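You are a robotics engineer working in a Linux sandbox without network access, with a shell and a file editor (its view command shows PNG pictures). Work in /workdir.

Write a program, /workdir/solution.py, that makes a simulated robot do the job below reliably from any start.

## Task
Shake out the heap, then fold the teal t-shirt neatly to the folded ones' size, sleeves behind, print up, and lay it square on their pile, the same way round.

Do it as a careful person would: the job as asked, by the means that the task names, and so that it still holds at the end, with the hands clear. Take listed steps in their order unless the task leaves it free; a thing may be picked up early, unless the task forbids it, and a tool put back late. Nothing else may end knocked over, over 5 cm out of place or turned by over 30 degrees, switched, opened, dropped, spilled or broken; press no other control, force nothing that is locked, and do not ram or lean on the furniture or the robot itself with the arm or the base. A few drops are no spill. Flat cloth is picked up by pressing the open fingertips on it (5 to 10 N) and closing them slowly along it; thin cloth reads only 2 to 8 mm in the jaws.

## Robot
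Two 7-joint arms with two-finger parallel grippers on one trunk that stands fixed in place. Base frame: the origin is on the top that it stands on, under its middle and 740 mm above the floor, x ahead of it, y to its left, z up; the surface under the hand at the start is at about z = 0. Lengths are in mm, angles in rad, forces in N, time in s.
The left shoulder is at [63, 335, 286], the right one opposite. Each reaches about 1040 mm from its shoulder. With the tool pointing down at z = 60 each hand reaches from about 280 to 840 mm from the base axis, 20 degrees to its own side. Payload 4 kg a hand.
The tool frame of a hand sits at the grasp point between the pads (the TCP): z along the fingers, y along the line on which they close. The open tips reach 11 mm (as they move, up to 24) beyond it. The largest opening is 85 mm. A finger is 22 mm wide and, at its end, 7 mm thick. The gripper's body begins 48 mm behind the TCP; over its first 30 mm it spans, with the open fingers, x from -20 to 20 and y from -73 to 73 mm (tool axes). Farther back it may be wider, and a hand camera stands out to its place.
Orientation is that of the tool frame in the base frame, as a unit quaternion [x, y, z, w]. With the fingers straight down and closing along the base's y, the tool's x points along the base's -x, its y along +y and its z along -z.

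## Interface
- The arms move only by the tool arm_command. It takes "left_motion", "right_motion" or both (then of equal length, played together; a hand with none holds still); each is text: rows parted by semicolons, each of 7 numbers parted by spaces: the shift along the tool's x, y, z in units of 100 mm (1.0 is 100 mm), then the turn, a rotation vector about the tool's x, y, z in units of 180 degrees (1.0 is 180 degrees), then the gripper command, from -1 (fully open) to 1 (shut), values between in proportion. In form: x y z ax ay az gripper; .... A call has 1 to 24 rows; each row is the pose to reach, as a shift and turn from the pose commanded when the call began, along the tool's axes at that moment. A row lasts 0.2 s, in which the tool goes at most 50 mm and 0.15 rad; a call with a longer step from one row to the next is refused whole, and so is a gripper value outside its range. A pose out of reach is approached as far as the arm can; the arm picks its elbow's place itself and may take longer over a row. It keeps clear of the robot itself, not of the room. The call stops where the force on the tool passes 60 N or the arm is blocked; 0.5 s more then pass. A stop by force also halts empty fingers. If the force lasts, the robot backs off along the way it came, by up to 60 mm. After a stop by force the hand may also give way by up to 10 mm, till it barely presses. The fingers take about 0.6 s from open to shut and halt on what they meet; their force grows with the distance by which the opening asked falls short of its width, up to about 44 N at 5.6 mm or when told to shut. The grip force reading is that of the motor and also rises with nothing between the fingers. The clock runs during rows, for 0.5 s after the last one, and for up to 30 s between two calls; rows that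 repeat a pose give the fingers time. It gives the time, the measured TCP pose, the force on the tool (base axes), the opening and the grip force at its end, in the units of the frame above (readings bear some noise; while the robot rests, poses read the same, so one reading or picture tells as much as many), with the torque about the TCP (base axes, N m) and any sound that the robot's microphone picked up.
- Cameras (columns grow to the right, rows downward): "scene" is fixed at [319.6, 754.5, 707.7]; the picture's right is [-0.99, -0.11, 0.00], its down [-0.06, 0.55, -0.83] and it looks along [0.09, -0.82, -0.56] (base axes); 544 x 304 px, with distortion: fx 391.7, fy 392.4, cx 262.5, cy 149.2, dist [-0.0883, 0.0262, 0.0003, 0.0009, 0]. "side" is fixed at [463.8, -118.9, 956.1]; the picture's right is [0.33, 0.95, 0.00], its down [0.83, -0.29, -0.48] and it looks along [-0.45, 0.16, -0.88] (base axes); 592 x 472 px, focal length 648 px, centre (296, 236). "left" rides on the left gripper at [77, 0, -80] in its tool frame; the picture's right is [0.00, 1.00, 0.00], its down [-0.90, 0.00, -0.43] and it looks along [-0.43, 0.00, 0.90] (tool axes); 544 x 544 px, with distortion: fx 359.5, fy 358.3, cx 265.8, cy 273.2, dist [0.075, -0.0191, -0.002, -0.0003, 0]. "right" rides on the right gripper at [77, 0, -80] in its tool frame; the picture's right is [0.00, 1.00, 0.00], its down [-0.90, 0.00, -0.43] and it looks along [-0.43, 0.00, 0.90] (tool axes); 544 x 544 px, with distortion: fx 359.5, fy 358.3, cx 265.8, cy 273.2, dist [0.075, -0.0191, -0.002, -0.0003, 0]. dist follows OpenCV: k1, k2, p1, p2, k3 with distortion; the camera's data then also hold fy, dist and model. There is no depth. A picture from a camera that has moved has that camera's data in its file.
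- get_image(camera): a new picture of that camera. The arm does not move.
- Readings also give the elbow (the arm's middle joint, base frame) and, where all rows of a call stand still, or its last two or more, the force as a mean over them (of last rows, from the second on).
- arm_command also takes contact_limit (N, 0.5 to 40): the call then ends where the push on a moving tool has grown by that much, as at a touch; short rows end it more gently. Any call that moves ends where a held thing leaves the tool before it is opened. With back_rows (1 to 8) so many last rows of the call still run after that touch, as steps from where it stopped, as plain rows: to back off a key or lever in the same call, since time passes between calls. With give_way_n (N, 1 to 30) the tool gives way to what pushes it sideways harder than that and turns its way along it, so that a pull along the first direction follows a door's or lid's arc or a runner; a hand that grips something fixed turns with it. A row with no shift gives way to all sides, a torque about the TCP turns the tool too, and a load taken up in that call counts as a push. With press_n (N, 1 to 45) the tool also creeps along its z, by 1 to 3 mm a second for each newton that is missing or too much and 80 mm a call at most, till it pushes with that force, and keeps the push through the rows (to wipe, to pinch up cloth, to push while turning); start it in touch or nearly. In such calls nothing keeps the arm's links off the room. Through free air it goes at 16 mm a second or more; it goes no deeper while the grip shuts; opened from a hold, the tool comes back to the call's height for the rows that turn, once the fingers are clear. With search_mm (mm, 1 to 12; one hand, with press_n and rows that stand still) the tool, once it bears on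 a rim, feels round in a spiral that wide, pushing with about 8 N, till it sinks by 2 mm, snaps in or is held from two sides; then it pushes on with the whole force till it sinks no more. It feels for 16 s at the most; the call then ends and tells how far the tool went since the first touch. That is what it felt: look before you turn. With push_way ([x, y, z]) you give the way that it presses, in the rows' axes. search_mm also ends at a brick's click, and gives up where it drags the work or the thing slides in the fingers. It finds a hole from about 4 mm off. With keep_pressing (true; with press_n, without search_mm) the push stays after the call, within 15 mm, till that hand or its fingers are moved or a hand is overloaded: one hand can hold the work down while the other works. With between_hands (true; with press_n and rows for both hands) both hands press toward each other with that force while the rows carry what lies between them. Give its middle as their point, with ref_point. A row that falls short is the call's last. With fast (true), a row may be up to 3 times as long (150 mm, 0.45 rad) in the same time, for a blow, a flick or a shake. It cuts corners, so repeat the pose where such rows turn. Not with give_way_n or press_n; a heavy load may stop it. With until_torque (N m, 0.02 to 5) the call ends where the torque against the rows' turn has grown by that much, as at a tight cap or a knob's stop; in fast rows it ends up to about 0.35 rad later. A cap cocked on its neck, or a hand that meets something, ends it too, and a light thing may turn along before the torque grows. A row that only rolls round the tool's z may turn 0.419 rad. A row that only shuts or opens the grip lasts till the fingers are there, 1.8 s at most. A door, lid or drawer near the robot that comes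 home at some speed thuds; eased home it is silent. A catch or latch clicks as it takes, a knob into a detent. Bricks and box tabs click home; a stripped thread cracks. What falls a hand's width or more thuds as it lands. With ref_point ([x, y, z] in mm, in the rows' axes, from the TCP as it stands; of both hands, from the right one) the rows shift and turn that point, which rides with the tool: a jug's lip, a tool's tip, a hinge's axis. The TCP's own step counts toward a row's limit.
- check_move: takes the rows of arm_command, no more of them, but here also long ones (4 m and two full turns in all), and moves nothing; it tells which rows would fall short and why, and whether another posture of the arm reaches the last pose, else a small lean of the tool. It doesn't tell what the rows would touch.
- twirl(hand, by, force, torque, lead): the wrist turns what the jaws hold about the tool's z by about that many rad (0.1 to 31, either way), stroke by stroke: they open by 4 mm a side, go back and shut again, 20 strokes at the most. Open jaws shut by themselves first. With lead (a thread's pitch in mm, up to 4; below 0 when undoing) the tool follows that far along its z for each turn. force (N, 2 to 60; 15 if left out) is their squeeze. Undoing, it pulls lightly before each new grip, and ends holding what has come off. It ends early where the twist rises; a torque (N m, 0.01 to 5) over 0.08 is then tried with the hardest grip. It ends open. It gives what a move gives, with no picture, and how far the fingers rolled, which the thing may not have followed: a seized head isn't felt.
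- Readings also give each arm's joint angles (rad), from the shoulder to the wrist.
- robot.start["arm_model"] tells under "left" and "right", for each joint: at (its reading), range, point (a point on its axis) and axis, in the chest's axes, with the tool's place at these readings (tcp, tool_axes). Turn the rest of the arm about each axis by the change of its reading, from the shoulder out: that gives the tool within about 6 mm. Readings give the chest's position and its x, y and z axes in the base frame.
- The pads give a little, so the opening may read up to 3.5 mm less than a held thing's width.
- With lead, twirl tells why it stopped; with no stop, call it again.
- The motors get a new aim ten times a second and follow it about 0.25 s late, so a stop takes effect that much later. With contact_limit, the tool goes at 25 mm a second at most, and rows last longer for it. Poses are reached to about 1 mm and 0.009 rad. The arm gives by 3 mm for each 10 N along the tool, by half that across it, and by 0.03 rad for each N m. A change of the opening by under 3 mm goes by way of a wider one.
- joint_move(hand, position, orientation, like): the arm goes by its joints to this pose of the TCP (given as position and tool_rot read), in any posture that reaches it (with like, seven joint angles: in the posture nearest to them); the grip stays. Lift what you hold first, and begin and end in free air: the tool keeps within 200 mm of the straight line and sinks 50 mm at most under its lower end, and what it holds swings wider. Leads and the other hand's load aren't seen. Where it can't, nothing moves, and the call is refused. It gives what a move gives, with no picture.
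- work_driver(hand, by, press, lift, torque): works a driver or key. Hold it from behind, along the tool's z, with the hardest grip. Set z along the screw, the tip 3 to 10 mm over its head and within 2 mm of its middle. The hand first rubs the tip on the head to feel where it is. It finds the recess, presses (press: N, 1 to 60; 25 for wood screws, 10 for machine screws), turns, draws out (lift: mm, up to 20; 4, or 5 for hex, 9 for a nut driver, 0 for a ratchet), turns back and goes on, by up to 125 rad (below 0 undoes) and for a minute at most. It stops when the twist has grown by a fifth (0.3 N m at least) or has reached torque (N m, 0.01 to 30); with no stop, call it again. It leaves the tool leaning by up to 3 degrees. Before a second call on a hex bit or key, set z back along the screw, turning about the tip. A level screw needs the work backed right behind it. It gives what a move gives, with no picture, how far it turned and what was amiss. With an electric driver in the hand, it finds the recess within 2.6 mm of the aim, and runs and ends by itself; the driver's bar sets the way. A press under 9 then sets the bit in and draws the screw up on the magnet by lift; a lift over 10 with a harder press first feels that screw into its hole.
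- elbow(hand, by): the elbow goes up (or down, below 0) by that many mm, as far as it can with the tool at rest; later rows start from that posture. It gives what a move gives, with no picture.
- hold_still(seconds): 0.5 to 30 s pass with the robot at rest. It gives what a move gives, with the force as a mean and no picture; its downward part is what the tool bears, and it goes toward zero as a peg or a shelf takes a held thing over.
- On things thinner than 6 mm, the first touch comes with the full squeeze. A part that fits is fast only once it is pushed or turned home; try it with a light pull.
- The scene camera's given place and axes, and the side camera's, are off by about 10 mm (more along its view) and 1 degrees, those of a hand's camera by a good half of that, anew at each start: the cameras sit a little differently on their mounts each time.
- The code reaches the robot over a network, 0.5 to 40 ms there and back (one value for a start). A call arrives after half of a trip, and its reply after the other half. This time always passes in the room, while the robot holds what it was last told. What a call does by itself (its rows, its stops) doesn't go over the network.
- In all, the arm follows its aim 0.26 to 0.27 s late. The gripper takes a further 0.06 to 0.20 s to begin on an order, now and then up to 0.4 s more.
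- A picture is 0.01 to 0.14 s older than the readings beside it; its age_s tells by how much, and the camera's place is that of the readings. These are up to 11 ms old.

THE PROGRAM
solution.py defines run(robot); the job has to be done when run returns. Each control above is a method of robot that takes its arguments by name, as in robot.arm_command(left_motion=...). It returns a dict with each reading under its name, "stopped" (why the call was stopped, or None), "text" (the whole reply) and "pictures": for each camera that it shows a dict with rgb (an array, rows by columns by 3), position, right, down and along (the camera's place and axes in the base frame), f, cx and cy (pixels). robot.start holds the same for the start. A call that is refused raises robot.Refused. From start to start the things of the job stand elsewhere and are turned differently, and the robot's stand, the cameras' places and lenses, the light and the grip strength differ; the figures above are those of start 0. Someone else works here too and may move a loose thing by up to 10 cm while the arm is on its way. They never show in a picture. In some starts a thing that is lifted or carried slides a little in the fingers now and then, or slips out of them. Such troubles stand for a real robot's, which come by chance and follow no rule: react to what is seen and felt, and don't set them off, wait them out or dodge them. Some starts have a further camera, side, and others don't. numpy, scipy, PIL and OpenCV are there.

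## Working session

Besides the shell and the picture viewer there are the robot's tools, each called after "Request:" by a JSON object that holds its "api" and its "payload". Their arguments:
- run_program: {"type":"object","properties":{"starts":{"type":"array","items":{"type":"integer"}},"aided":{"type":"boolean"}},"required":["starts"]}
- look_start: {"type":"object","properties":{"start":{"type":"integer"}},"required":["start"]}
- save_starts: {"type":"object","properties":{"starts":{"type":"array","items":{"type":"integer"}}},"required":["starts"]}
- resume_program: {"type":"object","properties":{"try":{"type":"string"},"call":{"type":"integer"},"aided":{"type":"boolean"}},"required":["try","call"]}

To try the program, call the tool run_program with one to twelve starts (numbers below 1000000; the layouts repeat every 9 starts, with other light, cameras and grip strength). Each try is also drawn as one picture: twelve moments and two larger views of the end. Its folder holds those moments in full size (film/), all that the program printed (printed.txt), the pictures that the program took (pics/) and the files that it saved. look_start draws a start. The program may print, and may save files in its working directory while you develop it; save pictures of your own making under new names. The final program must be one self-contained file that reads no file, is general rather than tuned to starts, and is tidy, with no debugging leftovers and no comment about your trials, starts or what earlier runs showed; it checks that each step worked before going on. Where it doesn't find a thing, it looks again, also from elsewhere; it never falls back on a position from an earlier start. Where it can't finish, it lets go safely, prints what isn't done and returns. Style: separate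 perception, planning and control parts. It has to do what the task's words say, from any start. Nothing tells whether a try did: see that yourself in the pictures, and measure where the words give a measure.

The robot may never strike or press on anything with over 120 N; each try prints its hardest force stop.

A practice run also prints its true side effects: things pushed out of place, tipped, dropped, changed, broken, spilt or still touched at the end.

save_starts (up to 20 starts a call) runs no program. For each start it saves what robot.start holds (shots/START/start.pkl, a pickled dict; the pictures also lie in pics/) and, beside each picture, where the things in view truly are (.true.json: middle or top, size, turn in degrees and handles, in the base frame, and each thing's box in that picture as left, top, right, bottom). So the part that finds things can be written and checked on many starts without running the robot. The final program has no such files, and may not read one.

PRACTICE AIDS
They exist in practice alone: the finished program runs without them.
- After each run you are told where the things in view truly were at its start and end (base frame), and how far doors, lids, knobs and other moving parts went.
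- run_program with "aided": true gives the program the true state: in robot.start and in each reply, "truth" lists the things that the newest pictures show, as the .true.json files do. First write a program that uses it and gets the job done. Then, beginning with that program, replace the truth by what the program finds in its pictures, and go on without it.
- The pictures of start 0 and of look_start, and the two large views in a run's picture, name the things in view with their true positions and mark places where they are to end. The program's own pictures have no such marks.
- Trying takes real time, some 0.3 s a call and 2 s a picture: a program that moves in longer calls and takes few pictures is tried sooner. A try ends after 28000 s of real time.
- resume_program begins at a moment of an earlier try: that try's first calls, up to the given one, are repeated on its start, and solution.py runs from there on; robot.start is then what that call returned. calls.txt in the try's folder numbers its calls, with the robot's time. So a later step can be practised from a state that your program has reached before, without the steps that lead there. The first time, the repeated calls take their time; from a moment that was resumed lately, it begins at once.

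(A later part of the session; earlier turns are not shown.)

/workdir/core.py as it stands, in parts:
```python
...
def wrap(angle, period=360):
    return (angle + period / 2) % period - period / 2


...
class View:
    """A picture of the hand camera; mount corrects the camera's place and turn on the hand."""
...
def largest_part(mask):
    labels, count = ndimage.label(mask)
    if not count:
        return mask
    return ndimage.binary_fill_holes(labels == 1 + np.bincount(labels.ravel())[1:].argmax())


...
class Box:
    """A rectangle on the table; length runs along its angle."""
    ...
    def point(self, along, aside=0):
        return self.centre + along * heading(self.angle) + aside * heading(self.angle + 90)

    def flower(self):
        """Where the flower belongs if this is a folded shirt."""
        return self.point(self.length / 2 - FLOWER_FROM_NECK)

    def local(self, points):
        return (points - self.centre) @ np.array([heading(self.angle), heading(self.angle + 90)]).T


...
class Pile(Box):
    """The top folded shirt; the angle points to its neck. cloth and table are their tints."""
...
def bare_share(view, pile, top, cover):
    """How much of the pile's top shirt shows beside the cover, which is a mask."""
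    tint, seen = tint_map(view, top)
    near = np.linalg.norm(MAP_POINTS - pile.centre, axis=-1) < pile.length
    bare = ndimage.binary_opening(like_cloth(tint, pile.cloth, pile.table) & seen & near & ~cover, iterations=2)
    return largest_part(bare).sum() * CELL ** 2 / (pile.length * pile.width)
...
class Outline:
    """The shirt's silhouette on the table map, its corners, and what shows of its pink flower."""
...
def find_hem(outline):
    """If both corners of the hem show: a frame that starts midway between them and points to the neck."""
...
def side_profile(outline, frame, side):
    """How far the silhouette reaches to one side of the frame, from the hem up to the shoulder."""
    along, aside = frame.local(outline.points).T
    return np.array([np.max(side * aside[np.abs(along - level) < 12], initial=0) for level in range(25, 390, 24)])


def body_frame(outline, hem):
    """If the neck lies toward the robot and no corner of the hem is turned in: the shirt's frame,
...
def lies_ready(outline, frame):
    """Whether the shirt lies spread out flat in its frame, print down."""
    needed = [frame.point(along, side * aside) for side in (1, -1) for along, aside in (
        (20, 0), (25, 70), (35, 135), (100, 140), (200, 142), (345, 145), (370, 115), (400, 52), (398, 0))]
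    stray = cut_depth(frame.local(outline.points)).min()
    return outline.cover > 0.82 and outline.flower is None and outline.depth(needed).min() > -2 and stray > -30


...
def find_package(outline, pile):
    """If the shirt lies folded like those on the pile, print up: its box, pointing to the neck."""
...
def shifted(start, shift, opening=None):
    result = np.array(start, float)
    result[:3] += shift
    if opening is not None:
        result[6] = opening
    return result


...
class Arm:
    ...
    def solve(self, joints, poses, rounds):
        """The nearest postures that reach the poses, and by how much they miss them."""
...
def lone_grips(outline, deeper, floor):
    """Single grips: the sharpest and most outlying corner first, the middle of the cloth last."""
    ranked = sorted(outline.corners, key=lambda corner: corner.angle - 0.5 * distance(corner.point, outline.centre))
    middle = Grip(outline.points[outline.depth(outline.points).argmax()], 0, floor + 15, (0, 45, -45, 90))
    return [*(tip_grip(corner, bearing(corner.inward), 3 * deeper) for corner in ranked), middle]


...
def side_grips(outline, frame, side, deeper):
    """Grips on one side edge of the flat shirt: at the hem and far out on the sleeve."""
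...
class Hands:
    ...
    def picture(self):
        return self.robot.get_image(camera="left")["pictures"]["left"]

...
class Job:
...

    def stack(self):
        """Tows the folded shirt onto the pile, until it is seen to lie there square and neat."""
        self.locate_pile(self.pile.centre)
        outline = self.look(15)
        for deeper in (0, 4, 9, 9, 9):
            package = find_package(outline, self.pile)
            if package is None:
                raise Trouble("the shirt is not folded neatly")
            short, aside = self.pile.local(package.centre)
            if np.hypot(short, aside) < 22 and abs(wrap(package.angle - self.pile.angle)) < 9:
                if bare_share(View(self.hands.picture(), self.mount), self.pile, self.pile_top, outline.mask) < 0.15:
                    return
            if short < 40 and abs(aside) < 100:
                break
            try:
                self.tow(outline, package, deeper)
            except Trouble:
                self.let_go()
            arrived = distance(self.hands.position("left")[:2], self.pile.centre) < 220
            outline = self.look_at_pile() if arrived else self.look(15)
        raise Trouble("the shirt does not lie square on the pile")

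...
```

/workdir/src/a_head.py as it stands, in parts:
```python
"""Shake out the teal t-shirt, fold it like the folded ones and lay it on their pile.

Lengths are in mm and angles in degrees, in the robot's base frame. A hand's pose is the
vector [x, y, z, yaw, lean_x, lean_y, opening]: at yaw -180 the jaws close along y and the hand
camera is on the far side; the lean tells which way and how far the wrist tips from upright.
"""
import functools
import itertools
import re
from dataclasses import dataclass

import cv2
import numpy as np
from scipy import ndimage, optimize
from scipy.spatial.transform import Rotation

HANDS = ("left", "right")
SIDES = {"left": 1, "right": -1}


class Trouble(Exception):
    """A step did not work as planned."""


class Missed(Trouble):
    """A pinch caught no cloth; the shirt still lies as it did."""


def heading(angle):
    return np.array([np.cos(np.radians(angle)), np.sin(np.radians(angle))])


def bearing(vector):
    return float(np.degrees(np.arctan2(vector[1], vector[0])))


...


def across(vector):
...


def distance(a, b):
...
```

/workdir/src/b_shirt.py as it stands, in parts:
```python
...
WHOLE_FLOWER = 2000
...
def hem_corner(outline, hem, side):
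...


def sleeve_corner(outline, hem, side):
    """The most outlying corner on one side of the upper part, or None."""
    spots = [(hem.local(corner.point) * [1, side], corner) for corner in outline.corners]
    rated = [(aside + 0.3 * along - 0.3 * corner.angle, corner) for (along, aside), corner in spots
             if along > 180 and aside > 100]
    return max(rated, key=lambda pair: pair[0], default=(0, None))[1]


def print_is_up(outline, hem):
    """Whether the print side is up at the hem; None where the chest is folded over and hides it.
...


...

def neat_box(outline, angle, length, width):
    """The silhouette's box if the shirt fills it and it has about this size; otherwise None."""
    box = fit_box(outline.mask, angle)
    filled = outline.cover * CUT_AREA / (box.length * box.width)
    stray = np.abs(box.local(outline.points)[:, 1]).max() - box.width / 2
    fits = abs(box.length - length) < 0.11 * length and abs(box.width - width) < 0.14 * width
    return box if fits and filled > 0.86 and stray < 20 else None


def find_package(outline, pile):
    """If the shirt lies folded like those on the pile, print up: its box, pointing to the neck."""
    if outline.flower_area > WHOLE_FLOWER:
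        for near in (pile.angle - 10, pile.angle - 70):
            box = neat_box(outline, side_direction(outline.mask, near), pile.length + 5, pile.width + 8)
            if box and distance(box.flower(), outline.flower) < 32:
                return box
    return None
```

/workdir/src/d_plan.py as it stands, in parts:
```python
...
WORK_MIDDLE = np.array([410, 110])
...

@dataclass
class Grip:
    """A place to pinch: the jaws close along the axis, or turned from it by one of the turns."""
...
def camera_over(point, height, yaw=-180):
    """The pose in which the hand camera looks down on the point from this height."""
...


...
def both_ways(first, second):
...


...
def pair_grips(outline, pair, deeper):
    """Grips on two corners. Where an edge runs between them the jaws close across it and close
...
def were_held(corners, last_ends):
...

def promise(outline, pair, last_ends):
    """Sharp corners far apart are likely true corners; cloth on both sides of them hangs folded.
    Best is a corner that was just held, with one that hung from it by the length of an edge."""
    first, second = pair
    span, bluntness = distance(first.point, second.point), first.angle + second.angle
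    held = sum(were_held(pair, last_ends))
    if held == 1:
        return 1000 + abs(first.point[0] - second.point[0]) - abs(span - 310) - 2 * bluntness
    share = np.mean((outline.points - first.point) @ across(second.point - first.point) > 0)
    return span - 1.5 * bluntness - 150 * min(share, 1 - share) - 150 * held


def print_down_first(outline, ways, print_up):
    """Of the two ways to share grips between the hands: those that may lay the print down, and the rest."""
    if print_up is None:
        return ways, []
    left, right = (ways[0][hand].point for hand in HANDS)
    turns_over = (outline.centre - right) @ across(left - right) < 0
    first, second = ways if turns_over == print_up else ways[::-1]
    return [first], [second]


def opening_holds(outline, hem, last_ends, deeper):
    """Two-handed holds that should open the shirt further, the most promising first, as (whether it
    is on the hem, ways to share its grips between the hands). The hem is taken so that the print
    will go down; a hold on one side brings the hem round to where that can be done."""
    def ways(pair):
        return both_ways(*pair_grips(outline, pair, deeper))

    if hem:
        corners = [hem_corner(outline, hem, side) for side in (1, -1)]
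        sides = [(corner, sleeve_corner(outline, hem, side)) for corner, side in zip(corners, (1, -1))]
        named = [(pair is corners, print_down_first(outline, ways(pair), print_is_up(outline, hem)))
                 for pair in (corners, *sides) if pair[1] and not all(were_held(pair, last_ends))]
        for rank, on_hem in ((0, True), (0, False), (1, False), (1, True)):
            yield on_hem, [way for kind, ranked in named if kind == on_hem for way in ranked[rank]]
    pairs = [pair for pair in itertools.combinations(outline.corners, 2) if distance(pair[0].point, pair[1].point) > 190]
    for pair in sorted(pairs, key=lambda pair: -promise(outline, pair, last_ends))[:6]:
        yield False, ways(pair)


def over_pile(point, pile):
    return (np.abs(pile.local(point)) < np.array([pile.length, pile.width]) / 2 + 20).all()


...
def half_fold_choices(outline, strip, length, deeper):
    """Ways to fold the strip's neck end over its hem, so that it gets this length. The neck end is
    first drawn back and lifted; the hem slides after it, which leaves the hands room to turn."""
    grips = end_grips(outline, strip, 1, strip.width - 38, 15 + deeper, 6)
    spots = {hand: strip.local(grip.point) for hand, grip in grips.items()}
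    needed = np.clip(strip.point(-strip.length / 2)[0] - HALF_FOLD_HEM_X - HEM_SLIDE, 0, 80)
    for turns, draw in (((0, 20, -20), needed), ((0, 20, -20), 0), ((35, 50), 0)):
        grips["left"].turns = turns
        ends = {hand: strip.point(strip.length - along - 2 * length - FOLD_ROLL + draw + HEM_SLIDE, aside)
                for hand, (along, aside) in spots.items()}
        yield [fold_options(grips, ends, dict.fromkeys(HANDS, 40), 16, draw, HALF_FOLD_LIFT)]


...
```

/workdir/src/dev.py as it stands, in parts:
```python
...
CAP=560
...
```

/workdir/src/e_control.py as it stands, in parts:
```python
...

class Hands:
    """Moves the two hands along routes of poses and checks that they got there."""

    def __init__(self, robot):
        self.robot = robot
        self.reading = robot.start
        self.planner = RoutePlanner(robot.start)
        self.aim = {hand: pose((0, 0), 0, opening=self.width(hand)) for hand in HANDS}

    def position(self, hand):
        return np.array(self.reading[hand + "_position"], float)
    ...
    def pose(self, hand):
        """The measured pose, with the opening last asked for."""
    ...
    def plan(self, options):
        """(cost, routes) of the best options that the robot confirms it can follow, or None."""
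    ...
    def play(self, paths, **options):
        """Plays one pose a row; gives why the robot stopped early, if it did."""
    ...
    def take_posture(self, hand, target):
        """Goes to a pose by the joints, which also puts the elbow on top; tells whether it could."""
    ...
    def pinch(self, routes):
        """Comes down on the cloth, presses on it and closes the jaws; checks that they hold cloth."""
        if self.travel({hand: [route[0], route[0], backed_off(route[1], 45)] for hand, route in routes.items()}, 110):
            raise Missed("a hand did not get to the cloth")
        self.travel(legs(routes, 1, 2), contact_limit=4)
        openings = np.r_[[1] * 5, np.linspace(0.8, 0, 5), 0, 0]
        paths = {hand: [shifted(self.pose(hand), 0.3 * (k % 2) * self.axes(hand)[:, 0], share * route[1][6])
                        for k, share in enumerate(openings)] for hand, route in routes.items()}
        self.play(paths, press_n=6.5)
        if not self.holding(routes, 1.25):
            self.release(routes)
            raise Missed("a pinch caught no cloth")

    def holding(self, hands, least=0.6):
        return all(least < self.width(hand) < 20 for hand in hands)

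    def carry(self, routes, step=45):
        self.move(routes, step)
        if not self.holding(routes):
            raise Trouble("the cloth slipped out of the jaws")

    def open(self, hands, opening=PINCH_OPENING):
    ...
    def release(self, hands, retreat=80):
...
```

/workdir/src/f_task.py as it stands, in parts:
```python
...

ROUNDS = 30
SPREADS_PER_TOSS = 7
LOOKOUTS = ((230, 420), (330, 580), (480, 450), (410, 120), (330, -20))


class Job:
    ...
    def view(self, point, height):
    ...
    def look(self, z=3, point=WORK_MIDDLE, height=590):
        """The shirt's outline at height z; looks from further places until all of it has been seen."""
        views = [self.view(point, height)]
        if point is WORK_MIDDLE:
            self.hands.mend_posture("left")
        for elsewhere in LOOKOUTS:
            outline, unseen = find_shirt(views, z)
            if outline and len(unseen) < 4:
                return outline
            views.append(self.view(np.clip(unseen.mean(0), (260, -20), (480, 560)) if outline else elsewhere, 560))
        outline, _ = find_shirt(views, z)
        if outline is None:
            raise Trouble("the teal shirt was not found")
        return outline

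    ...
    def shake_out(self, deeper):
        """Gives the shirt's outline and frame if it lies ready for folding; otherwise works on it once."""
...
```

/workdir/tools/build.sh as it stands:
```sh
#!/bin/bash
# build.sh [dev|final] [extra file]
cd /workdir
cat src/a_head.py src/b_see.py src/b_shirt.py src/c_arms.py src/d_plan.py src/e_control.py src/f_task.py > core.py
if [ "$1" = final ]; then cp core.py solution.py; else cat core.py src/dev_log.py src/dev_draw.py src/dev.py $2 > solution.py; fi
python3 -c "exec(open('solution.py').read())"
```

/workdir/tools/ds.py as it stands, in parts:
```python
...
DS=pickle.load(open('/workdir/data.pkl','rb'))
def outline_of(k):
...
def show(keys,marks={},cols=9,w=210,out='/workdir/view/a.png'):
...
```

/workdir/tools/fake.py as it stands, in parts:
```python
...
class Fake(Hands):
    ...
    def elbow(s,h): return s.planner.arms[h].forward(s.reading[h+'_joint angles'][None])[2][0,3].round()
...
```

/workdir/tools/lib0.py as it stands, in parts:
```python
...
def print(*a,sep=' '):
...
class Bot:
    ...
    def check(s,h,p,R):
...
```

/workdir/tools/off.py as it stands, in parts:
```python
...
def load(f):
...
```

```bash
cd /workdir; python3 - <<'E'
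import re
def sub(f,a,b):
    s=open(f).read(); assert s.count(a)==1,(f,a); open(f,'w').write(s.replace(a,b))
s=open('src/d_plan.py').read()
i=s.index('def promise('); j=s.index('def over_pile(')
s=s[:i]+'''def promise(outline, pair, last_ends):
    """Sharp corners far apart are likely true corners; cloth on both sides of them hangs folded.
    Best is an uncreased corner that was just held, with one that hung from it by an edge's length."""
    first, second = pair
    span, held = distance(first.point, second.point), were_held(pair, last_ends)
    if sum(held) == 1:
        upper, lower = pair if held[0] else pair[::-1]
        return 1000 + upper.point[0] - lower.point[0] - abs(span - 310) - 2 * lower.angle - abs(upper.angle - 95)
    share = np.mean((outline.points - first.point) @ across(second.point - first.point) > 0)
    return span - 1.5 * (first.angle + second.angle) - 150 * (min(share, 1 - share) + sum(held))


def ways_by_face(outline, pair, print_up, deeper):
    """The ways to share two corners between the hands, by whether the print may come to lie up."""
    ways = both_ways(*pair_grips(outline, pair, deeper))
    if print_up is None:
        return {"up": ways, "down": ways}
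    left, right = (ways[0][hand].point for hand in HANDS)
    turns_over = (outline.centre - right) @ across(left - right) < 0
    down, up = ways if turns_over == print_up else ways[::-1]
    return {"up": [up], "down": [down]}


def opening_holds(outline, hem, last_ends, deeper):
    """Two-handed holds that should open the shirt further, the most promising first, as (whether it
    is on the hem, ways to share its grips between the hands). The goal is a hold on the hem that
    lays the print down. A hold on the sleeves lets a creased hem fall open; a hold on one side
    brings the hem round to where either hand can take either corner."""
    if hem:
        corners = [hem_corner(outline, hem, side) for side in (1, -1)]
        sleeves = [sleeve_corner(outline, hem, side) for side in (1, -1)]
        sides = list(zip(corners, sleeves))
        print_up = print_is_up(outline, hem)
        for pairs, face in (([corners] if are_square(corners) else [], "down"), ([sleeves], "up"), (sides, "down"),
                            (sides, "up"), ([sleeves], "down"), ([corners], "down"), ([corners], "up")):
            fresh = [pair for pair in pairs if all(pair) and not all(were_held(pair, last_ends))]
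            yield corners in pairs, [way for pair in fresh for way in ways_by_face(outline, pair, print_up, deeper)[face]]
    pairs = [pair for pair in itertools.combinations(outline.corners, 2) if distance(pair[0].point, pair[1].point) > 190]
    for pair in sorted(pairs, key=lambda pair: -promise(outline, pair, last_ends))[:6]:
        ways = ways_by_face(outline, pair, outline.flower_area > WHOLE_FLOWER, deeper)
        yield False, ways["down"]
        yield False, ways["up"]


'''+s[j:]
s=s.replace("strip.width - 38, 15 + deeper, 6)","strip.width - 38, 19 + deeper, 6)")
open('src/d_plan.py','w').write(s)
sub('src/b_shirt.py','@dataclass\nclass Corner:','@dataclass(eq=False)\nclass Corner:')
sub('src/b_shirt.py','def sleeve_corner(','''def are_square(corners):
    """Whether two corners look like the hem's own, and not like the ends of a crease."""
    sharper, blunter = sorted(corner.angle for corner in corners)
    return blunter < min(121, sharper + 30)


def sleeve_corner(''')
sub('src/b_shirt.py','''def neat_box(outline, angle, length, width):
    """The silhouette's box if the shirt fills it and it has about this size; otherwise None."""''','''def neat_box(outline, angle, length, width):
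    """The silhouette's box if the shirt fills it and it has about this size; otherwise None."""''')
sub('src/b_shirt.py','abs(box.width - width) < 0.14 * width','abs(box.width - width) < 0.125 * width')
sub('src/b_shirt.py','''pile.length + 5, pile.width + 8)
            if box and distance(box.flower(), outline.flower) < 32:''','''pile.length + 5, pile.width + 5)
            if box and distance(box.flower(), outline.flower) < 26:''')
sub('src/e_control.py','''        self.play(paths, press_n=6.5)
        if not self.holding(routes, 1.25):
            self.release(routes)
            raise Missed("a pinch caught no cloth")
''','''        self.play(paths, press_n=6.5)
        self.squeeze(routes)
        if not self.holding(routes, 1.25):
            self.release(routes)
            raise Missed("a pinch caught no cloth")

    def squeeze(self, hands):
        """Jaws that halted on the table before they were shut are told to shut anew."""
        for _ in range(2):
            weak = [hand for hand in hands if self.reading[hand + "_grip_force"] < FIRM_GRIP]
            if weak:
                self.play({hand: [shifted(self.pose(hand), 0, opening) for opening in (3, 0, 0)] for hand in weak})
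''')
sub('src/e_control.py','''control

class Hands:''','''control

FIRM_GRIP = 16


class Hands:''')
sub('src/f_task.py','''            views.append(self.view(np.clip(unseen.mean(0), (260, -20), (480, 560)) if outline else elsewhere, 560))
''','''            with contextlib.suppress(Trouble):
                views.append(self.view(np.clip(unseen.mean(0), *VIEW_LIMITS) if outline else elsewhere, 560))
''')
sub('src/f_task.py','ROUNDS = 30','ROUNDS = 40')
sub('src/f_task.py','LOOKOUTS = ((230, 420), (330, 580), (480, 450), (410, 120), (330, -20))','LOOKOUTS = ((230, 420), (330, 580), (480, 450), (410, 120), (330, -20))\nVIEW_LIMITS = ((260, -20), (480, 560))')
sub('src/a_head.py','import functools','import contextlib\nimport functools')
E
tools/build.sh dev; grep -m5 -B3 -A3 "no way" runs/034_start50/log.txt | cut -c1-260 | head -30
cat > /tmp/t9.py <<'E'
exec(open('/workdir/tools/fake.py').read())
for y in (-20,20,60,100,150,300,450,560):
    out=[]
    for x in (260,330,410,450,480,510):
        h=Fake(); h.take_posture('left',camera_over(WORK_MIDDLE,590)); t=camera_over((x,y),560)
        s=h.pose('left'); p=h.plan({'left':[(0,[(s+t)/2,t])]})
        out.append('%5s'%(p and round(p[0])))
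    print(y,out,camera_over((480,y),560).round())
E
python3 /tmp/t9.py
```

```text
 982   posture right [167.2, -230.3, 681.2] [167.2, -230.3, 681.2]  
 982   posture left [66.4, 329.6, 708.4] [66.4, 329.6, 708.4]  REFUSED
 982   posture left [66.4, 329.6, 708.4] [66.4, 329.6, 708.4]  REFUSED
 982 TROUBLE the arms found no way
 982   open ('l', [356, 111, 495, -180, -15, 0], 85.2) ('r', [440, -105, 280, -180, 0, 0], 29.6)
 988   posture right [165.4, -230.6, 679.6] [168.0, -230.9, 681.3]  
 989   posture left [65.0, 327.9, 706.7] [65.0, 327.9, 706.7]  REFUSED
 989   posture left [65.0, 327.9, 706.7] [65.0, 327.9, 706.7]  REFUSED
 989 TROUBLE the arms found no way
 989   open ('l', [357, 111, 494, -180, -15, 0], 85.3) ('r', [440, -105, 280, -180, 0, 0], 29.6)
 994   posture right [163.3, -230.3, 678.5] [166.5, -233.3, 682.0]  
 994   posture left [68.2, 333.5, 709.0] [68.2, 333.5, 709.0]  REFUSED
 994   posture left [68.2, 333.5, 709.0] [68.2, 333.5, 709.0]  REFUSED
 994 TROUBLE the arms found no way
 994   open ('l', [356, 110, 493, -180, -15, 0], 85.0) ('r', [440, -105, 280, -180, 0, 0], 29.6)
 998   posture right [163.7, -230.7, 681.8] [163.7, -230.7, 681.8]  
 999   posture left [69.9, 328.0, 706.6] [69.9, 328.0, 706.6]  REFUSED
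 999   posture left [69.9, 328.0, 706.6] [69.9, 328.0, 706.6]  REFUSED
 999 TROUBLE the arms found no way
 999   open ('l', [356, 110, 494, -180, -15, 0], 85.2) ('r', [440, -105, 280, -180, 0, 0], 29.6)
1003   posture right [166.6, -226.6, 680.7] [167.3, -230.1, 680.6]  
1004   posture left [66.3, 330.8, 706.4] [66.3, 330.8, 706.4]  REFUSED
1004   posture left [66.3, 330.8, 706.4] [66.3, 330.8, 706.4]  REFUSED
1004 TROUBLE the arms found no way
1004   open ('l', [357, 110, 493, -180, -15, 0], 85.3) ('r', [441, -105, 280, -180, 0, 0], 29.6)
1008   posture right [166.1, -233.1, 681.7] [166.1, -233.1, 681.7]  
1008   posture left [68.8, 329.1, 704.7] [68.8, 329.1, 704.7]  REFUSED
-20 ['    0', '    0', '   14', '   37', ' None', ' None'] [ 426.  -20.  463. -180.  -15.   -0.   85.]
20 ['    0', '    0', '    0', '    0', '    9', '   16'] [ 426.   20.  463. -180.  -15.   -0.   85.]
60 ['    0', '    0', '    0', '    0', '    0', '    0'] [ 426.   60.  463. -180.  -15.   -0.   85.]
100 ['    0', '    0', '    0', '    0', '    0', '    0'] [ 426.  100.  463. -180.  -15.   -0.   85.]
150 ['    0', '    0', '    0', '    0', '    0', '    0'] [ 426.  150.  463. -180.  -15.   -0.   85.]
300 ['    0', '    0', '    0', '    0', '    0', '    0'] [ 426.  300.  463. -180.  -15.   -0.   85.]
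450 ['    0', '    0', '    0', '    0', '    0', '    0'] [ 426.  450.  463. -180.  -15.   -0.   85.]
560 ['    0', '    0', '    0', '    0', '    0', '    0'] [ 426.  560.  463. -180.  -15.   -0.   85.]
```

```bash
cd /workdir; sed -i 's/^VIEW_LIMITS = .*/VIEW_LIMITS = ((260, 40), (490, 560))/' src/f_task.py; tools/build.sh dev; cat > /tmp/t8.py <<'E'
exec(open('/workdir/tools/ds.py').read()); exec(open('/workdir/tools/fake.py').read())
import sys,collections
class F(Fake):
    def take_posture(s,h,t):
        Fake.take_posture(s,h,t); s.reading[h+'_elbow']=s.elbow(h); s.reading[h+'_grip_force']=30; return True
    def play(s,paths,**k):
        if 'contact_limit' in k and len(paths['left'])>12: return
        for h,p in paths.items():
            q=s.reading[h+'_joint angles'][None]
            for x in p:
                q,_=s.planner.arms[h].solve(q,np.array(x)[None],3); s.reading[h+'_joint angles']=q[0]
                if h=='right': s.worst=min(s.worst,s.elbow(h)[1])
            s.aim[h]=np.array(p[-1]); s.reading[h+'_elbow']=s.elbow(h)
def job():
    j=Job.__new__(Job); j.hands=F(); j.hands.worst=0; j.last_ends=[]; j.spreads=0; j.hem_holds=2; j.pile=Box(np.array([150.,530]),17,216,175); j.pile_top=34; return j
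T={t['k']:t for t in pickle.load(open('/tmp/T.pkl','rb'))}
keys=[k for k in DS if k in T][int(sys.argv[1])::2]
out={}
for k in keys:
    j=job(); j.last_ends=DS[k]['last_ends']; o=outline_of(k); j.look=lambda *a:o; t=time.process_time(); what=[]
    c=np.array(DS[k]['truth']['own_corners'])[:,:2]
    def lab(q): d=np.linalg.norm(c-q[:2],axis=1); return 'x' if d.min()>60 else 'HHSS'[d.argmin()]+str(d.argmin())
    sp=j.spread; j.spread=lambda r,h:(what.append(('hem' if h else '')+' '+lab(r['left'][1])+lab(r['right'][1])),out.__setitem__(k,[r[x][1] for x in HANDS]),sp(r,h))[2]
    try: r=j.shake_out(0)
    except Trouble as e: r=e
    old=('hem' if T[k]['hem'] else '')+' '+''.join(lab(g) for g in T[k]['g'])
    if what!=[old] or r: print(k,'FLAT' if isinstance(r,tuple) else r,old,'+' if max(T[k]['err'])<28 else '-','=>',what,'%.1fs'%(time.process_time()-t),j.hands.worst,flush=True)
    else: out.pop(k)
pickle.dump(out,open('/tmp/out%s.pkl'%sys.argv[1],'wb'))
E
(OMP_NUM_THREADS=1 python3 /tmp/t8.py 0 > /tmp/o0 2>&1 & OMP_NUM_THREADS=1 python3 /tmp/t8.py 1 > /tmp/o1 2>&1; wait); sort /tmp/o0 /tmp/o1
cat > /tmp/t8b.py <<'E'
exec(open('/workdir/tools/ds.py').read())
o={**pickle.load(open('/tmp/out0.pkl','rb')),**pickle.load(open('/tmp/out1.pkl','rb'))}
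show(sorted(o),{k:(list(zip(v,((255,0,255),(255,160,0)))),'') for k,v in o.items()},cols=9,w=215)
E
python3 /tmp/t8b.py
```

```text
029_start30/s04 None  H1x - => [' xH1'] 0.6s -308.0
029_start30/s06 None hem H0H1 - => [' xS2'] 0.3s -315.0
029_start30/s08 None  H1S2 + => [' S3S2'] 0.3s -330.0
029_start30/s09 None hem H0H1 - => [' S3S2'] 0.3s -331.0
029_start31/s06 None  xS2 - => [' S2x'] 0.7s -314.0
029_start31/s07 None hem H0H1 - => [' S3S2'] 0.3s -331.0
029_start31/s08 None hem H0H1 - => [' S3S2'] 0.3s -330.0
029_start31/s09 None  H1S2 - => [' S3S2'] 0.3s -330.0
029_start32/s03 None  S2x - => [' S3H0'] 0.3s -329.0
029_start32/s05 None hem H0H1 - => [' S2H1'] 1.4s -319.0
029_start32/s06 None hem H0H1 - => [' S3S2'] 0.3s -330.0
029_start32/s10 None hem H0H1 - => [' xS2'] 0.3s -315.0
029_start32/s11 None  H1S2 + => [' S3S2'] 0.3s -330.0
029_start32/s12 None hem H0H1 + => [' S3S2'] 0.3s -331.0
029_start37/s03 None  S2H1 - => [' H1S2'] 0.5s -330.0
029_start37/s04 None hem xH1 - => [' S3S2'] 0.3s -330.0
029_start37/s06 None  H1S2 + => [' S3S2'] 0.3s -330.0
029_start38/s03 None  S2x - => [' S3H0'] 0.3s -331.0
029_start38/s04 None  H1S2 + => [' S3S2'] 0.5s -330.0
034_start43/s06 None hem H0H1 + => [' S3S2'] 0.3s -331.0
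034_start45/s05 None hem H0H1 + => [' S3x'] 0.3s -330.0
034_start45/s08 None  S3H0 - => [' H1H0'] 0.6s -312.0
034_start46/s05 None  H1x - => [' S3x'] 0.3s -309.0
034_start46/s06 None  H0S3 + => [' S3x'] 0.4s -331.0
034_start46/s08 None hem H0H1 + => [' S3S2'] 0.3s -331.0
034_start47/s03 None  S2H1 - => [' H1S2'] 0.5s -322.0
034_start47/s04 None  S3H1 - => [' S2S3'] 0.3s -330.0
034_start47/s05 None  S2H1 - => [' H1S2'] 0.5s -317.0
034_start47/s06 None hem xH1 - => [' xS2'] 0.3s -309.0
034_start47/s07 None  H1S2 - => [' S3S2'] 0.3s -330.0
034_start47/s08 None hem H0H1 - => [' S3S2'] 0.4s -331.0
034_start51/s03 None  S2H1 - => [' H1S2'] 0.4s -321.0
034_start51/s05 None  S2H1 - => [' S3x'] 0.5s -315.0
034_start51/s06 None hem H0H1 - => [' S3S2'] 0.4s -330.0
034_start51/s07 None  H1S2 - => [' S3S2'] 0.3s -330.0
034_start51/s08 None hem xH1 - => [' S3S2'] 0.3s -331.0
034_start51/s13 None hem H0H1 - => [' S3S2'] 0.3s -331.0
034_start52/s03 None  S2x - => [' S3H0'] 0.3s -331.0
034_start52/s04 None hem H1H0 - => [' H0x'] 0.7s -325.0
034_start52/s11 None  H0x - => [' S3H0'] 0.3s -331.0
034_start52/s13 None  H1S2 + => [' S3S2'] 0.3s -331.0
```

View /workdir/view/a.png

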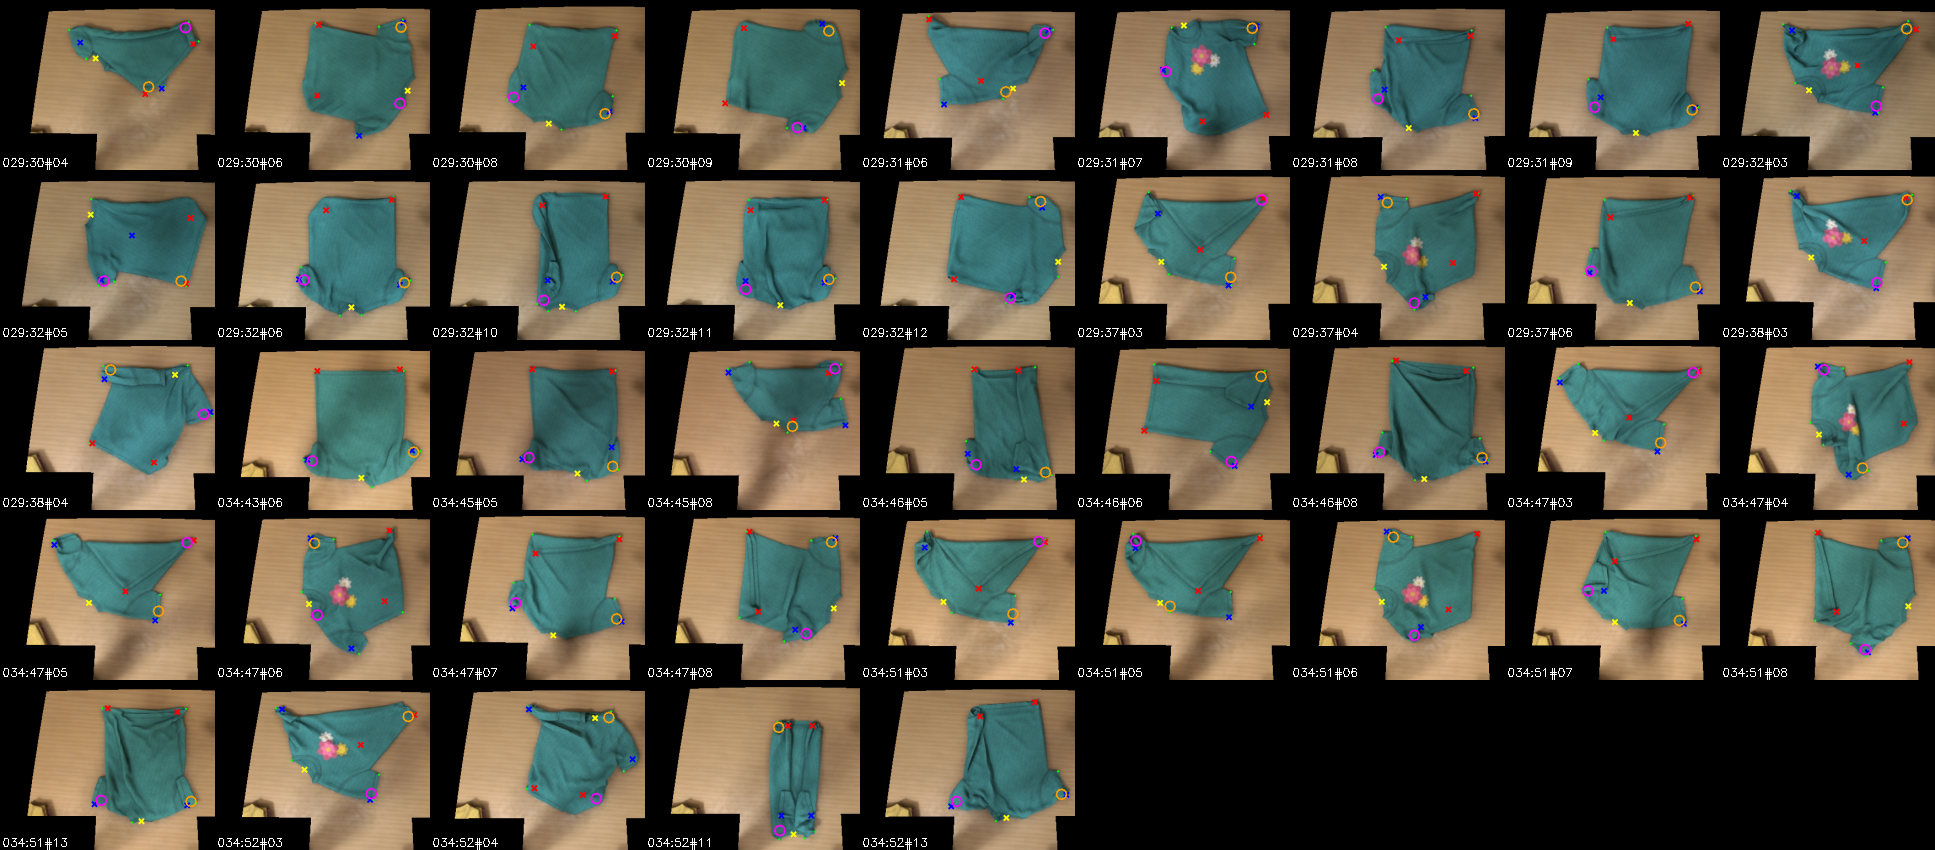

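```bash
cd /workdir; python3 - <<'E'
def sub(f,a,b):
    s=open(f).read(); assert s.count(a)==1,(f,a); open(f,'w').write(s.replace(a,b))
sub('src/f_task.py','''    def stack(self):
''','''    def lies_home(self, outline, package):
        """Whether the shirt that the camera looks at lies square on the pile and covers it."""
        pile = self.pile
        if distance(package.centre, pile.centre) > 22 or abs(wrap(package.angle - pile.angle)) > 9:
            return False
        return bare_share(View(self.hands.picture(), self.mount), pile, self.pile_top, outline.mask) < 0.15

    def stack(self):
''')
sub('src/f_task.py','''            short, aside = self.pile.local(package.centre)
            if np.hypot(short, aside) < 22 and abs(wrap(package.angle - self.pile.angle)) < 9:
                if bare_share(View(self.hands.picture(), self.mount), self.pile, self.pile_top, outline.mask) < 0.15:
                    return
            if short''','''            if self.lies_home(outline, package):
                return
            short, aside = self.pile.local(package.centre)
            if short''')
sub('src/d_plan.py','''            yield corners in pairs, [way for pair in fresh for way in ways_by_face(outline, pair, print_up, deeper)[face]]
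    pairs = [pair for pair in itertools.combinations(outline.corners, 2) if distance(pair[0].point, pair[1].point) > 190]
''','''            ways = [way for pair in fresh for way in ways_by_face(outline, pair, print_up, deeper)[face]]
            yield corners in pairs, ways
    pairs = [(a, b) for a, b in itertools.combinations(outline.corners, 2) if distance(a.point, b.point) > 190]
''')
sub('src/d_plan.py','''        ways = ways_by_face(outline, pair, outline.flower_area > WHOLE_FLOWER, deeper)
        yield False, ways["down"]
        yield False, ways["up"]
''','''        for face in ("down", "up"):
            yield False, ways_by_face(outline, pair, outline.flower_area > WHOLE_FLOWER, deeper)[face]
''')
E
tools/build.sh final; awk 'length>120{print FILENAME": "FNR": "length}' core.py; python3 - <<'E'
import ast,re
s=open('/workdir/core.py').read(); t=ast.parse(s)
names=set()
for n in ast.walk(t):
    if isinstance(n,(ast.FunctionDef,ast.ClassDef)): names.add(n.name)
for n in t.body:
    if isinstance(n,ast.Assign):
        for x in ast.walk(n.targets[0]):
            if isinstance(x,ast.Name): names.add(x.id)
print([n for n in names if len(re.findall(r'\b'+n+r'\b',s))<2]); print(len(s.split('\n')))
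E
cat > /tmp/fuzz.py <<'E'
exec(open('/workdir/tools/ds.py').read())
import traceback,warnings,collections,sys
warnings.simplefilter('error')
rng=np.random.default_rng(int(sys.argv[1])); errs=collections.Counter(); n=0
pile=Pile(np.array([150.,530]),17,216,175,0,0)
u=lambda b:np.unpackbits(b)[:420*600].reshape(420,600)
for k in list(DS)[int(sys.argv[1])::2]:
  for rep in range(2):
    M=cv2.getRotationMatrix2D((275,255),rng.uniform(-20,20) if rep else rng.uniform(0,360),rng.uniform(.85,1.1)); M[:,2]+=rng.normal(0,25,2)
    m,p=(cv2.warpAffine(u(DS[k][c]),M,(600,420),flags=0)>0 for c in 'mp')
    m=largest_part(m); n+=1
    try:
        o=Outline(m,p); h=find_hem(o); f=body_frame(o,h)
        if f:
            lies_ready(o,f); side_profile(o,f,1); neat_box(o,f.angle,437,171); side_grips(o,f,1,0)
        find_package(o,pile); neat_box(o,rng.uniform(0,360),437,171)
        list(opening_holds(o,h,DS[k]['last_ends'],0)); lone_grips(o,0,0)
    except Trouble: pass
    except Exception: errs[traceback.format_exc()[-420:]]+=1
print(n,len(errs))
for e,c in errs.most_common(5): print(c,e)
E
(OMP_NUM_THREADS=1 python3 /tmp/fuzz.py 0 & OMP_NUM_THREADS=1 python3 /tmp/fuzz.py 1; wait)
```

```text
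[]
1400
416 1
2  o=Outline(m,p); h=find_hem(o); f=body_frame(o,h)
  File "<string>", line 285, in __init__
    warnings.warn("Mean of empty slice.", RuntimeWarning, stacklevel=2)
    ~~~~~~~~~~~~~^^^^^^^^^^^^^^^^^^^^^^^^^^^^^^^^^^^^^^^^^^^^^^^^^^^^^^
RuntimeWarning: Mean of empty slice.

416 1
1  o=Outline(m,p); h=find_hem(o); f=body_frame(o,h)
  File "<string>", line 285, in __init__
    warnings.warn("Mean of empty slice.", RuntimeWarning, stacklevel=2)
    ~~~~~~~~~~~~~^^^^^^^^^^^^^^^^^^^^^^^^^^^^^^^^^^^^^^^^^^^^^^^^^^^^^^
RuntimeWarning: Mean of empty slice.
```

```bash
cd /workdir; sed -i 's/^CAP=.*/CAP=800/' src/dev.py; tools/build.sh dev; rm -rf old/src_v6; cp -r src old/src_v6
```

```text
(no output)
```

Request:
{"api": "run_program", "payload": {"starts": [54,55,56,57,58,59,60,61,62,63,64,65], "aided": false}}

```text
start 54: the program ran to its end; ended at 334 s after 155 calls; force stops 0; side effects: none; picture: runs/042_start54/film.png
truly, at the start (base frame, mm): teal t-shirt middle [204.0, 22.0, 32.0], its own corners (two of the hem, then the upper outer ends) [[200.0, 101.0, 1.0], [209.0, 29.0, 1.0], [106.0, -27.0, 1.0], [281.0, 77.0, 1.0]], the middle of its top edge [182.0, -62.0, 5.0], 20% lying open; shirt basket middle [361.0, -305.0, 25.0], turned 178.0 degrees
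truly, at the end (base frame, mm): teal t-shirt middle [169.0, 524.0, 55.0], its own corners (two of the hem, then the upper outer ends) [[244.0, 578.0, 52.0], [252.0, 512.0, 59.0], [187.0, 506.0, 56.0], [228.0, 496.0, 66.0]], the middle of its top edge [273.0, 553.0, 43.0], 26% lying open; shirt basket middle [361.0, -305.0, 25.0], turned 178.0 degrees; folded yellow t-shirt middle [173.0, 535.0, 31.0], turned -70.0 degrees; folded pink t-shirt middle [171.0, 540.0, 10.0], turned -73.0 degrees

start 55: the program ran to its end; ended at 806 s after 376 calls; force stops 0; side effects: none; picture: runs/042_start55/film.png
truly, at the start (base frame, mm): teal t-shirt middle [204.0, 22.0, 32.0], its own corners (two of the hem, then the upper outer ends) [[200.0, 101.0, 1.0], [209.0, 29.0, 1.0], [106.0, -27.0, 1.0], [281.0, 77.0, 1.0]], the middle of its top edge [182.0, -62.0, 5.0], 20% lying open; shirt basket middle [394.0, -295.0, 25.0], turned -169.0 degrees
truly, at the end (base frame, mm): teal t-shirt middle [555.0, 93.0, 10.0], its own corners (two of the hem, then the upper outer ends) [[529.0, -135.0, 11.0], [624.0, 38.0, 1.0], [642.0, 334.0, 6.0], [403.0, -56.0, 7.0]], the middle of its top edge [445.0, 200.0, 2.0], 52% lying open; shirt basket middle [394.0, -295.0, 25.0], turned -169.0 degrees

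start 56: the program ran to its end; ended at 328 s after 152 calls; force stops 0; side effects: none; picture: runs/042_start56/film.png
truly, at the start (base frame, mm): teal t-shirt middle [204.0, 22.0, 32.0], its own corners (two of the hem, then the upper outer ends) [[200.0, 101.0, 1.0], [209.0, 29.0, 1.0], [106.0, -27.0, 1.0], [281.0, 77.0, 1.0]], the middle of its top edge [182.0, -62.0, 5.0], 20% lying open; shirt basket middle [372.0, -285.0, 25.0], turned 166.0 degrees
truly, at the end (base frame, mm): teal t-shirt middle [178.0, 535.0, 56.0], its own corners (two of the hem, then the upper outer ends) [[242.0, 585.0, 47.0], [274.0, 561.0, 51.0], [202.0, 498.0, 60.0], [150.0, 572.0, 50.0]], the middle of its top edge [287.0, 579.0, 45.0], 27% lying open; shirt basket middle [372.0, -285.0, 25.0], turned 166.0 degrees; folded yellow t-shirt middle [185.0, 536.0, 31.0], turned -63.0 degrees; folded pink t-shirt middle [181.0, 534.0, 10.0], turned -65.0 degrees

start 57: the program ran to its end; ended at 773 s after 349 calls; force stops 0; side effects: none; picture: runs/042_start57/film.png
truly, at the start (base frame, mm): teal t-shirt middle [186.0, 28.0, 32.0], its own corners (two of the hem, then the upper outer ends) [[190.0, -51.0, 1.0], [181.0, 21.0, 1.0], [284.0, 77.0, 1.0], [109.0, -27.0, 1.0]], the middle of its top edge [208.0, 112.0, 5.0], 20% lying open; shirt basket middle [342.0, -280.0, 25.0], turned 168.0 degrees
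truly, at the end (base frame, mm): teal t-shirt middle [130.0, 539.0, 57.0], its own corners (two of the hem, then the upper outer ends) [[175.0, 630.0, 45.0], [215.0, 539.0, 48.0], [188.0, 510.0, 60.0], [158.0, 653.0, 50.0]], the middle of its top edge [255.0, 560.0, 48.0], 28% lying open; shirt basket middle [342.0, -280.0, 25.0], turned 168.0 degrees; folded yellow t-shirt middle [128.0, 533.0, 31.0], turned -70.0 degrees; folded pink t-shirt middle [126.0, 537.0, 10.0], turned -73.0 degrees

start 58: the program ran to its end; ended at 664 s after 295 calls; force stops 0; side effects: none; picture: runs/042_start58/film.png
truly, at the start (base frame, mm): teal t-shirt middle [186.0, 28.0, 32.0], its own corners (two of the hem, then the upper outer ends) [[190.0, -51.0, 1.0], [181.0, 21.0, 1.0], [284.0, 78.0, 1.0], [109.0, -27.0, 1.0]], the middle of its top edge [208.0, 112.0, 5.0], 20% lying open; shirt basket middle [344.0, -294.0, 25.0], turned 173.0 degrees; folded yellow t-shirt middle [143.0, 522.0, 31.0], turned -75.0 degrees
truly, at the end (base frame, mm): teal t-shirt middle [139.0, 520.0, 56.0], its own corners (two of the hem, then the upper outer ends) [[211.0, 576.0, 58.0], [225.0, 541.0, 56.0], [153.0, 536.0, 53.0], [196.0, 506.0, 69.0]], the middle of its top edge [241.0, 553.0, 43.0], 27% lying open; shirt basket middle [344.0, -294.0, 25.0], turned 173.0 degrees; folded yellow t-shirt middle [143.0, 522.0, 31.0], turned -75.0 degrees; folded pink t-shirt middle [142.0, 531.0, 10.0], turned -77.0 degrees

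start 59: the program ran to its end; ended at 376 s after 152 calls; force stops 0; side effects: none; picture: runs/042_start59/film.png
truly, at the start (base frame, mm): teal t-shirt middle [186.0, 28.0, 32.0], its own corners (two of the hem, then the upper outer ends) [[190.0, -51.0, 1.0], [181.0, 21.0, 1.0], [284.0, 77.0, 1.0], [109.0, -27.0, 1.0]], the middle of its top edge [208.0, 112.0, 5.0], 20% lying open; shirt basket middle [379.0, -313.0, 25.0], turned -176.0 degrees
truly, at the end (base frame, mm): teal t-shirt middle [117.0, 527.0, 55.0], its own corners (two of the hem, then the upper outer ends) [[175.0, 562.0, 55.0], [206.0, 502.0, 54.0], [114.0, 538.0, 49.0], [185.0, 532.0, 59.0]], the middle of its top edge [224.0, 563.0, 42.0], 27% lying open; shirt basket middle [379.0, -313.0, 25.0], turned -176.0 degrees; folded yellow t-shirt middle [118.0, 516.0, 31.0], turned -77.0 degrees; folded pink t-shirt middle [117.0, 525.0, 10.0], turned -79.0 degrees

start 60: the program ran to its end; ended at 333 s after 148 calls; force stops 0; side effects: none; picture: runs/042_start60/film.png
truly, at the start (base frame, mm): teal t-shirt middle [204.0, 22.0, 32.0], its own corners (two of the hem, then the upper outer ends) [[200.0, 101.0, 1.0], [209.0, 29.0, 1.0], [106.0, -27.0, 1.0], [281.0, 77.0, 1.0]], the middle of its top edge [182.0, -62.0, 5.0], 20% lying open; shirt basket middle [338.0, -310.0, 25.0], turned 179.0 degrees
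truly, at the end (base frame, mm): teal t-shirt middle [147.0, 535.0, 55.0], its own corners (two of the hem, then the upper outer ends) [[217.0, 565.0, 57.0], [229.0, 505.0, 51.0], [155.0, 486.0, 57.0], [141.0, 618.0, 40.0]], the middle of its top edge [262.0, 573.0, 42.0], 29% lying open; shirt basket middle [338.0, -310.0, 25.0], turned 179.0 degrees; folded yellow t-shirt middle [155.0, 530.0, 31.0], turned -75.0 degrees; folded pink t-shirt middle [154.0, 540.0, 10.0], turned -78.0 degrees

start 61: the program ran to its end; ended at 445 s after 194 calls; force stops 0; side effects: none; picture: runs/042_start61/film.png
truly, at the start (base frame, mm): teal t-shirt middle [186.0, 28.0, 32.0], its own corners (two of the hem, then the upper outer ends) [[190.0, -51.0, 1.0], [181.0, 21.0, 1.0], [284.0, 77.0, 1.0], [109.0, -27.0, 1.0]], the middle of its top edge [208.0, 112.0, 5.0], 20% lying open; shirt basket middle [374.0, -313.0, 25.0], turned -177.0 degrees
truly, at the end (base frame, mm): teal t-shirt middle [166.0, 534.0, 53.0], its own corners (two of the hem, then the upper outer ends) [[233.0, 562.0, 48.0], [249.0, 497.0, 52.0], [192.0, 563.0, 50.0], [243.0, 547.0, 49.0]], the middle of its top edge [278.0, 551.0, 33.0], 30% lying open; shirt basket middle [374.0, -313.0, 25.0], turned -177.0 degrees; folded yellow t-shirt middle [159.0, 522.0, 31.0], turned -83.0 degrees; folded pink t-shirt middle [160.0, 530.0, 10.0], turned -86.0 degrees

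start 62: the program ran to its end; ended at 316 s after 146 calls; force stops 0; side effects: none; picture: runs/042_start62/film.png
truly, at the start (base frame, mm): teal t-shirt middle [204.0, 22.0, 32.0], its own corners (two of the hem, then the upper outer ends) [[200.0, 101.0, 1.0], [209.0, 29.0, 1.0], [106.0, -27.0, 1.0], [281.0, 77.0, 1.0]], the middle of its top edge [182.0, -62.0, 5.0], 20% lying open; shirt basket middle [337.0, -283.0, 25.0], turned 173.0 degrees
truly, at the end (base frame, mm): teal t-shirt middle [144.0, 535.0, 56.0], its own corners (two of the hem, then the upper outer ends) [[220.0, 571.0, 51.0], [214.0, 491.0, 52.0], [156.0, 498.0, 57.0], [200.0, 575.0, 60.0]], the middle of its top edge [259.0, 544.0, 43.0], 27% lying open; shirt basket middle [337.0, -283.0, 25.0], turned 173.0 degrees; folded yellow t-shirt middle [151.0, 541.0, 31.0], turned -80.0 degrees; folded pink t-shirt middle [150.0, 550.0, 10.0], turned -83.0 degrees

start 63: the program ran to its end; ended at 411 s after 188 calls; force stops 0; side effects: none; picture: runs/042_start63/film.png
truly, at the start (base frame, mm): teal t-shirt middle [204.0, 22.0, 32.0], its own corners (two of the hem, then the upper outer ends) [[200.0, 101.0, 1.0], [209.0, 29.0, 1.0], [106.0, -27.0, 1.0], [281.0, 77.0, 1.0]], the middle of its top edge [182.0, -62.0, 5.0], 20% lying open; shirt basket middle [361.0, -305.0, 25.0], turned 178.0 degrees
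truly, at the end (base frame, mm): teal t-shirt middle [160.0, 531.0, 56.0], its own corners (two of the hem, then the upper outer ends) [[211.0, 592.0, 52.0], [257.0, 519.0, 54.0], [178.0, 498.0, 49.0], [167.0, 554.0, 57.0]], the middle of its top edge [272.0, 561.0, 43.0], 28% lying open; shirt basket middle [361.0, -305.0, 25.0], turned 178.0 degrees; folded yellow t-shirt middle [174.0, 534.0, 31.0], turned -70.0 degrees; folded pink t-shirt middle [172.0, 540.0, 10.0], turned -73.0 degrees

start 64: the program ran to its end; ended at 315 s after 147 calls; force stops 0; side effects: none; picture: runs/042_start64/film.png
truly, at the start (base frame, mm): teal t-shirt middle [204.0, 22.0, 32.0], its own corners (two of the hem, then the upper outer ends) [[200.0, 101.0, 1.0], [209.0, 29.0, 1.0], [106.0, -27.0, 1.0], [281.0, 77.0, 1.0]], the middle of its top edge [182.0, -62.0, 5.0], 20% lying open; shirt basket middle [394.0, -295.0, 25.0], turned -169.0 degrees
truly, at the end (base frame, mm): teal t-shirt middle [199.0, 525.0, 55.0], its own corners (two of the hem, then the upper outer ends) [[275.0, 554.0, 51.0], [272.0, 510.0, 56.0], [225.0, 504.0, 50.0], [256.0, 532.0, 59.0]], the middle of its top edge [312.0, 563.0, 42.0], 28% lying open; shirt basket middle [394.0, -295.0, 25.0], turned -169.0 degrees; folded yellow t-shirt middle [203.0, 530.0, 31.0], turned -80.0 degrees; folded pink t-shirt middle [203.0, 539.0, 10.0], turned -83.0 degrees

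start 65: the program ran to its end; ended at 305 s after 149 calls; force stops 0; side effects: none; picture: runs/042_start65/film.png
truly, at the start (base frame, mm): teal t-shirt middle [204.0, 22.0, 32.0], its own corners (two of the hem, then the upper outer ends) [[200.0, 101.0, 1.0], [209.0, 29.0, 1.0], [106.0, -27.0, 1.0], [281.0, 77.0, 1.0]], the middle of its top edge [182.0, -62.0, 5.0], 20% lying open; shirt basket middle [372.0, -285.0, 25.0], turned 166.0 degrees
truly, at the end (base frame, mm): teal t-shirt middle [174.0, 538.0, 55.0], its own corners (two of the hem, then the upper outer ends) [[237.0, 588.0, 59.0], [265.0, 540.0, 50.0], [192.0, 513.0, 58.0], [223.0, 555.0, 67.0]], the middle of its top edge [266.0, 602.0, 44.0], 27% lying open; shirt basket middle [372.0, -285.0, 25.0], turned 166.0 degrees; folded yellow t-shirt middle [185.0, 536.0, 31.0], turned -63.0 degrees
```

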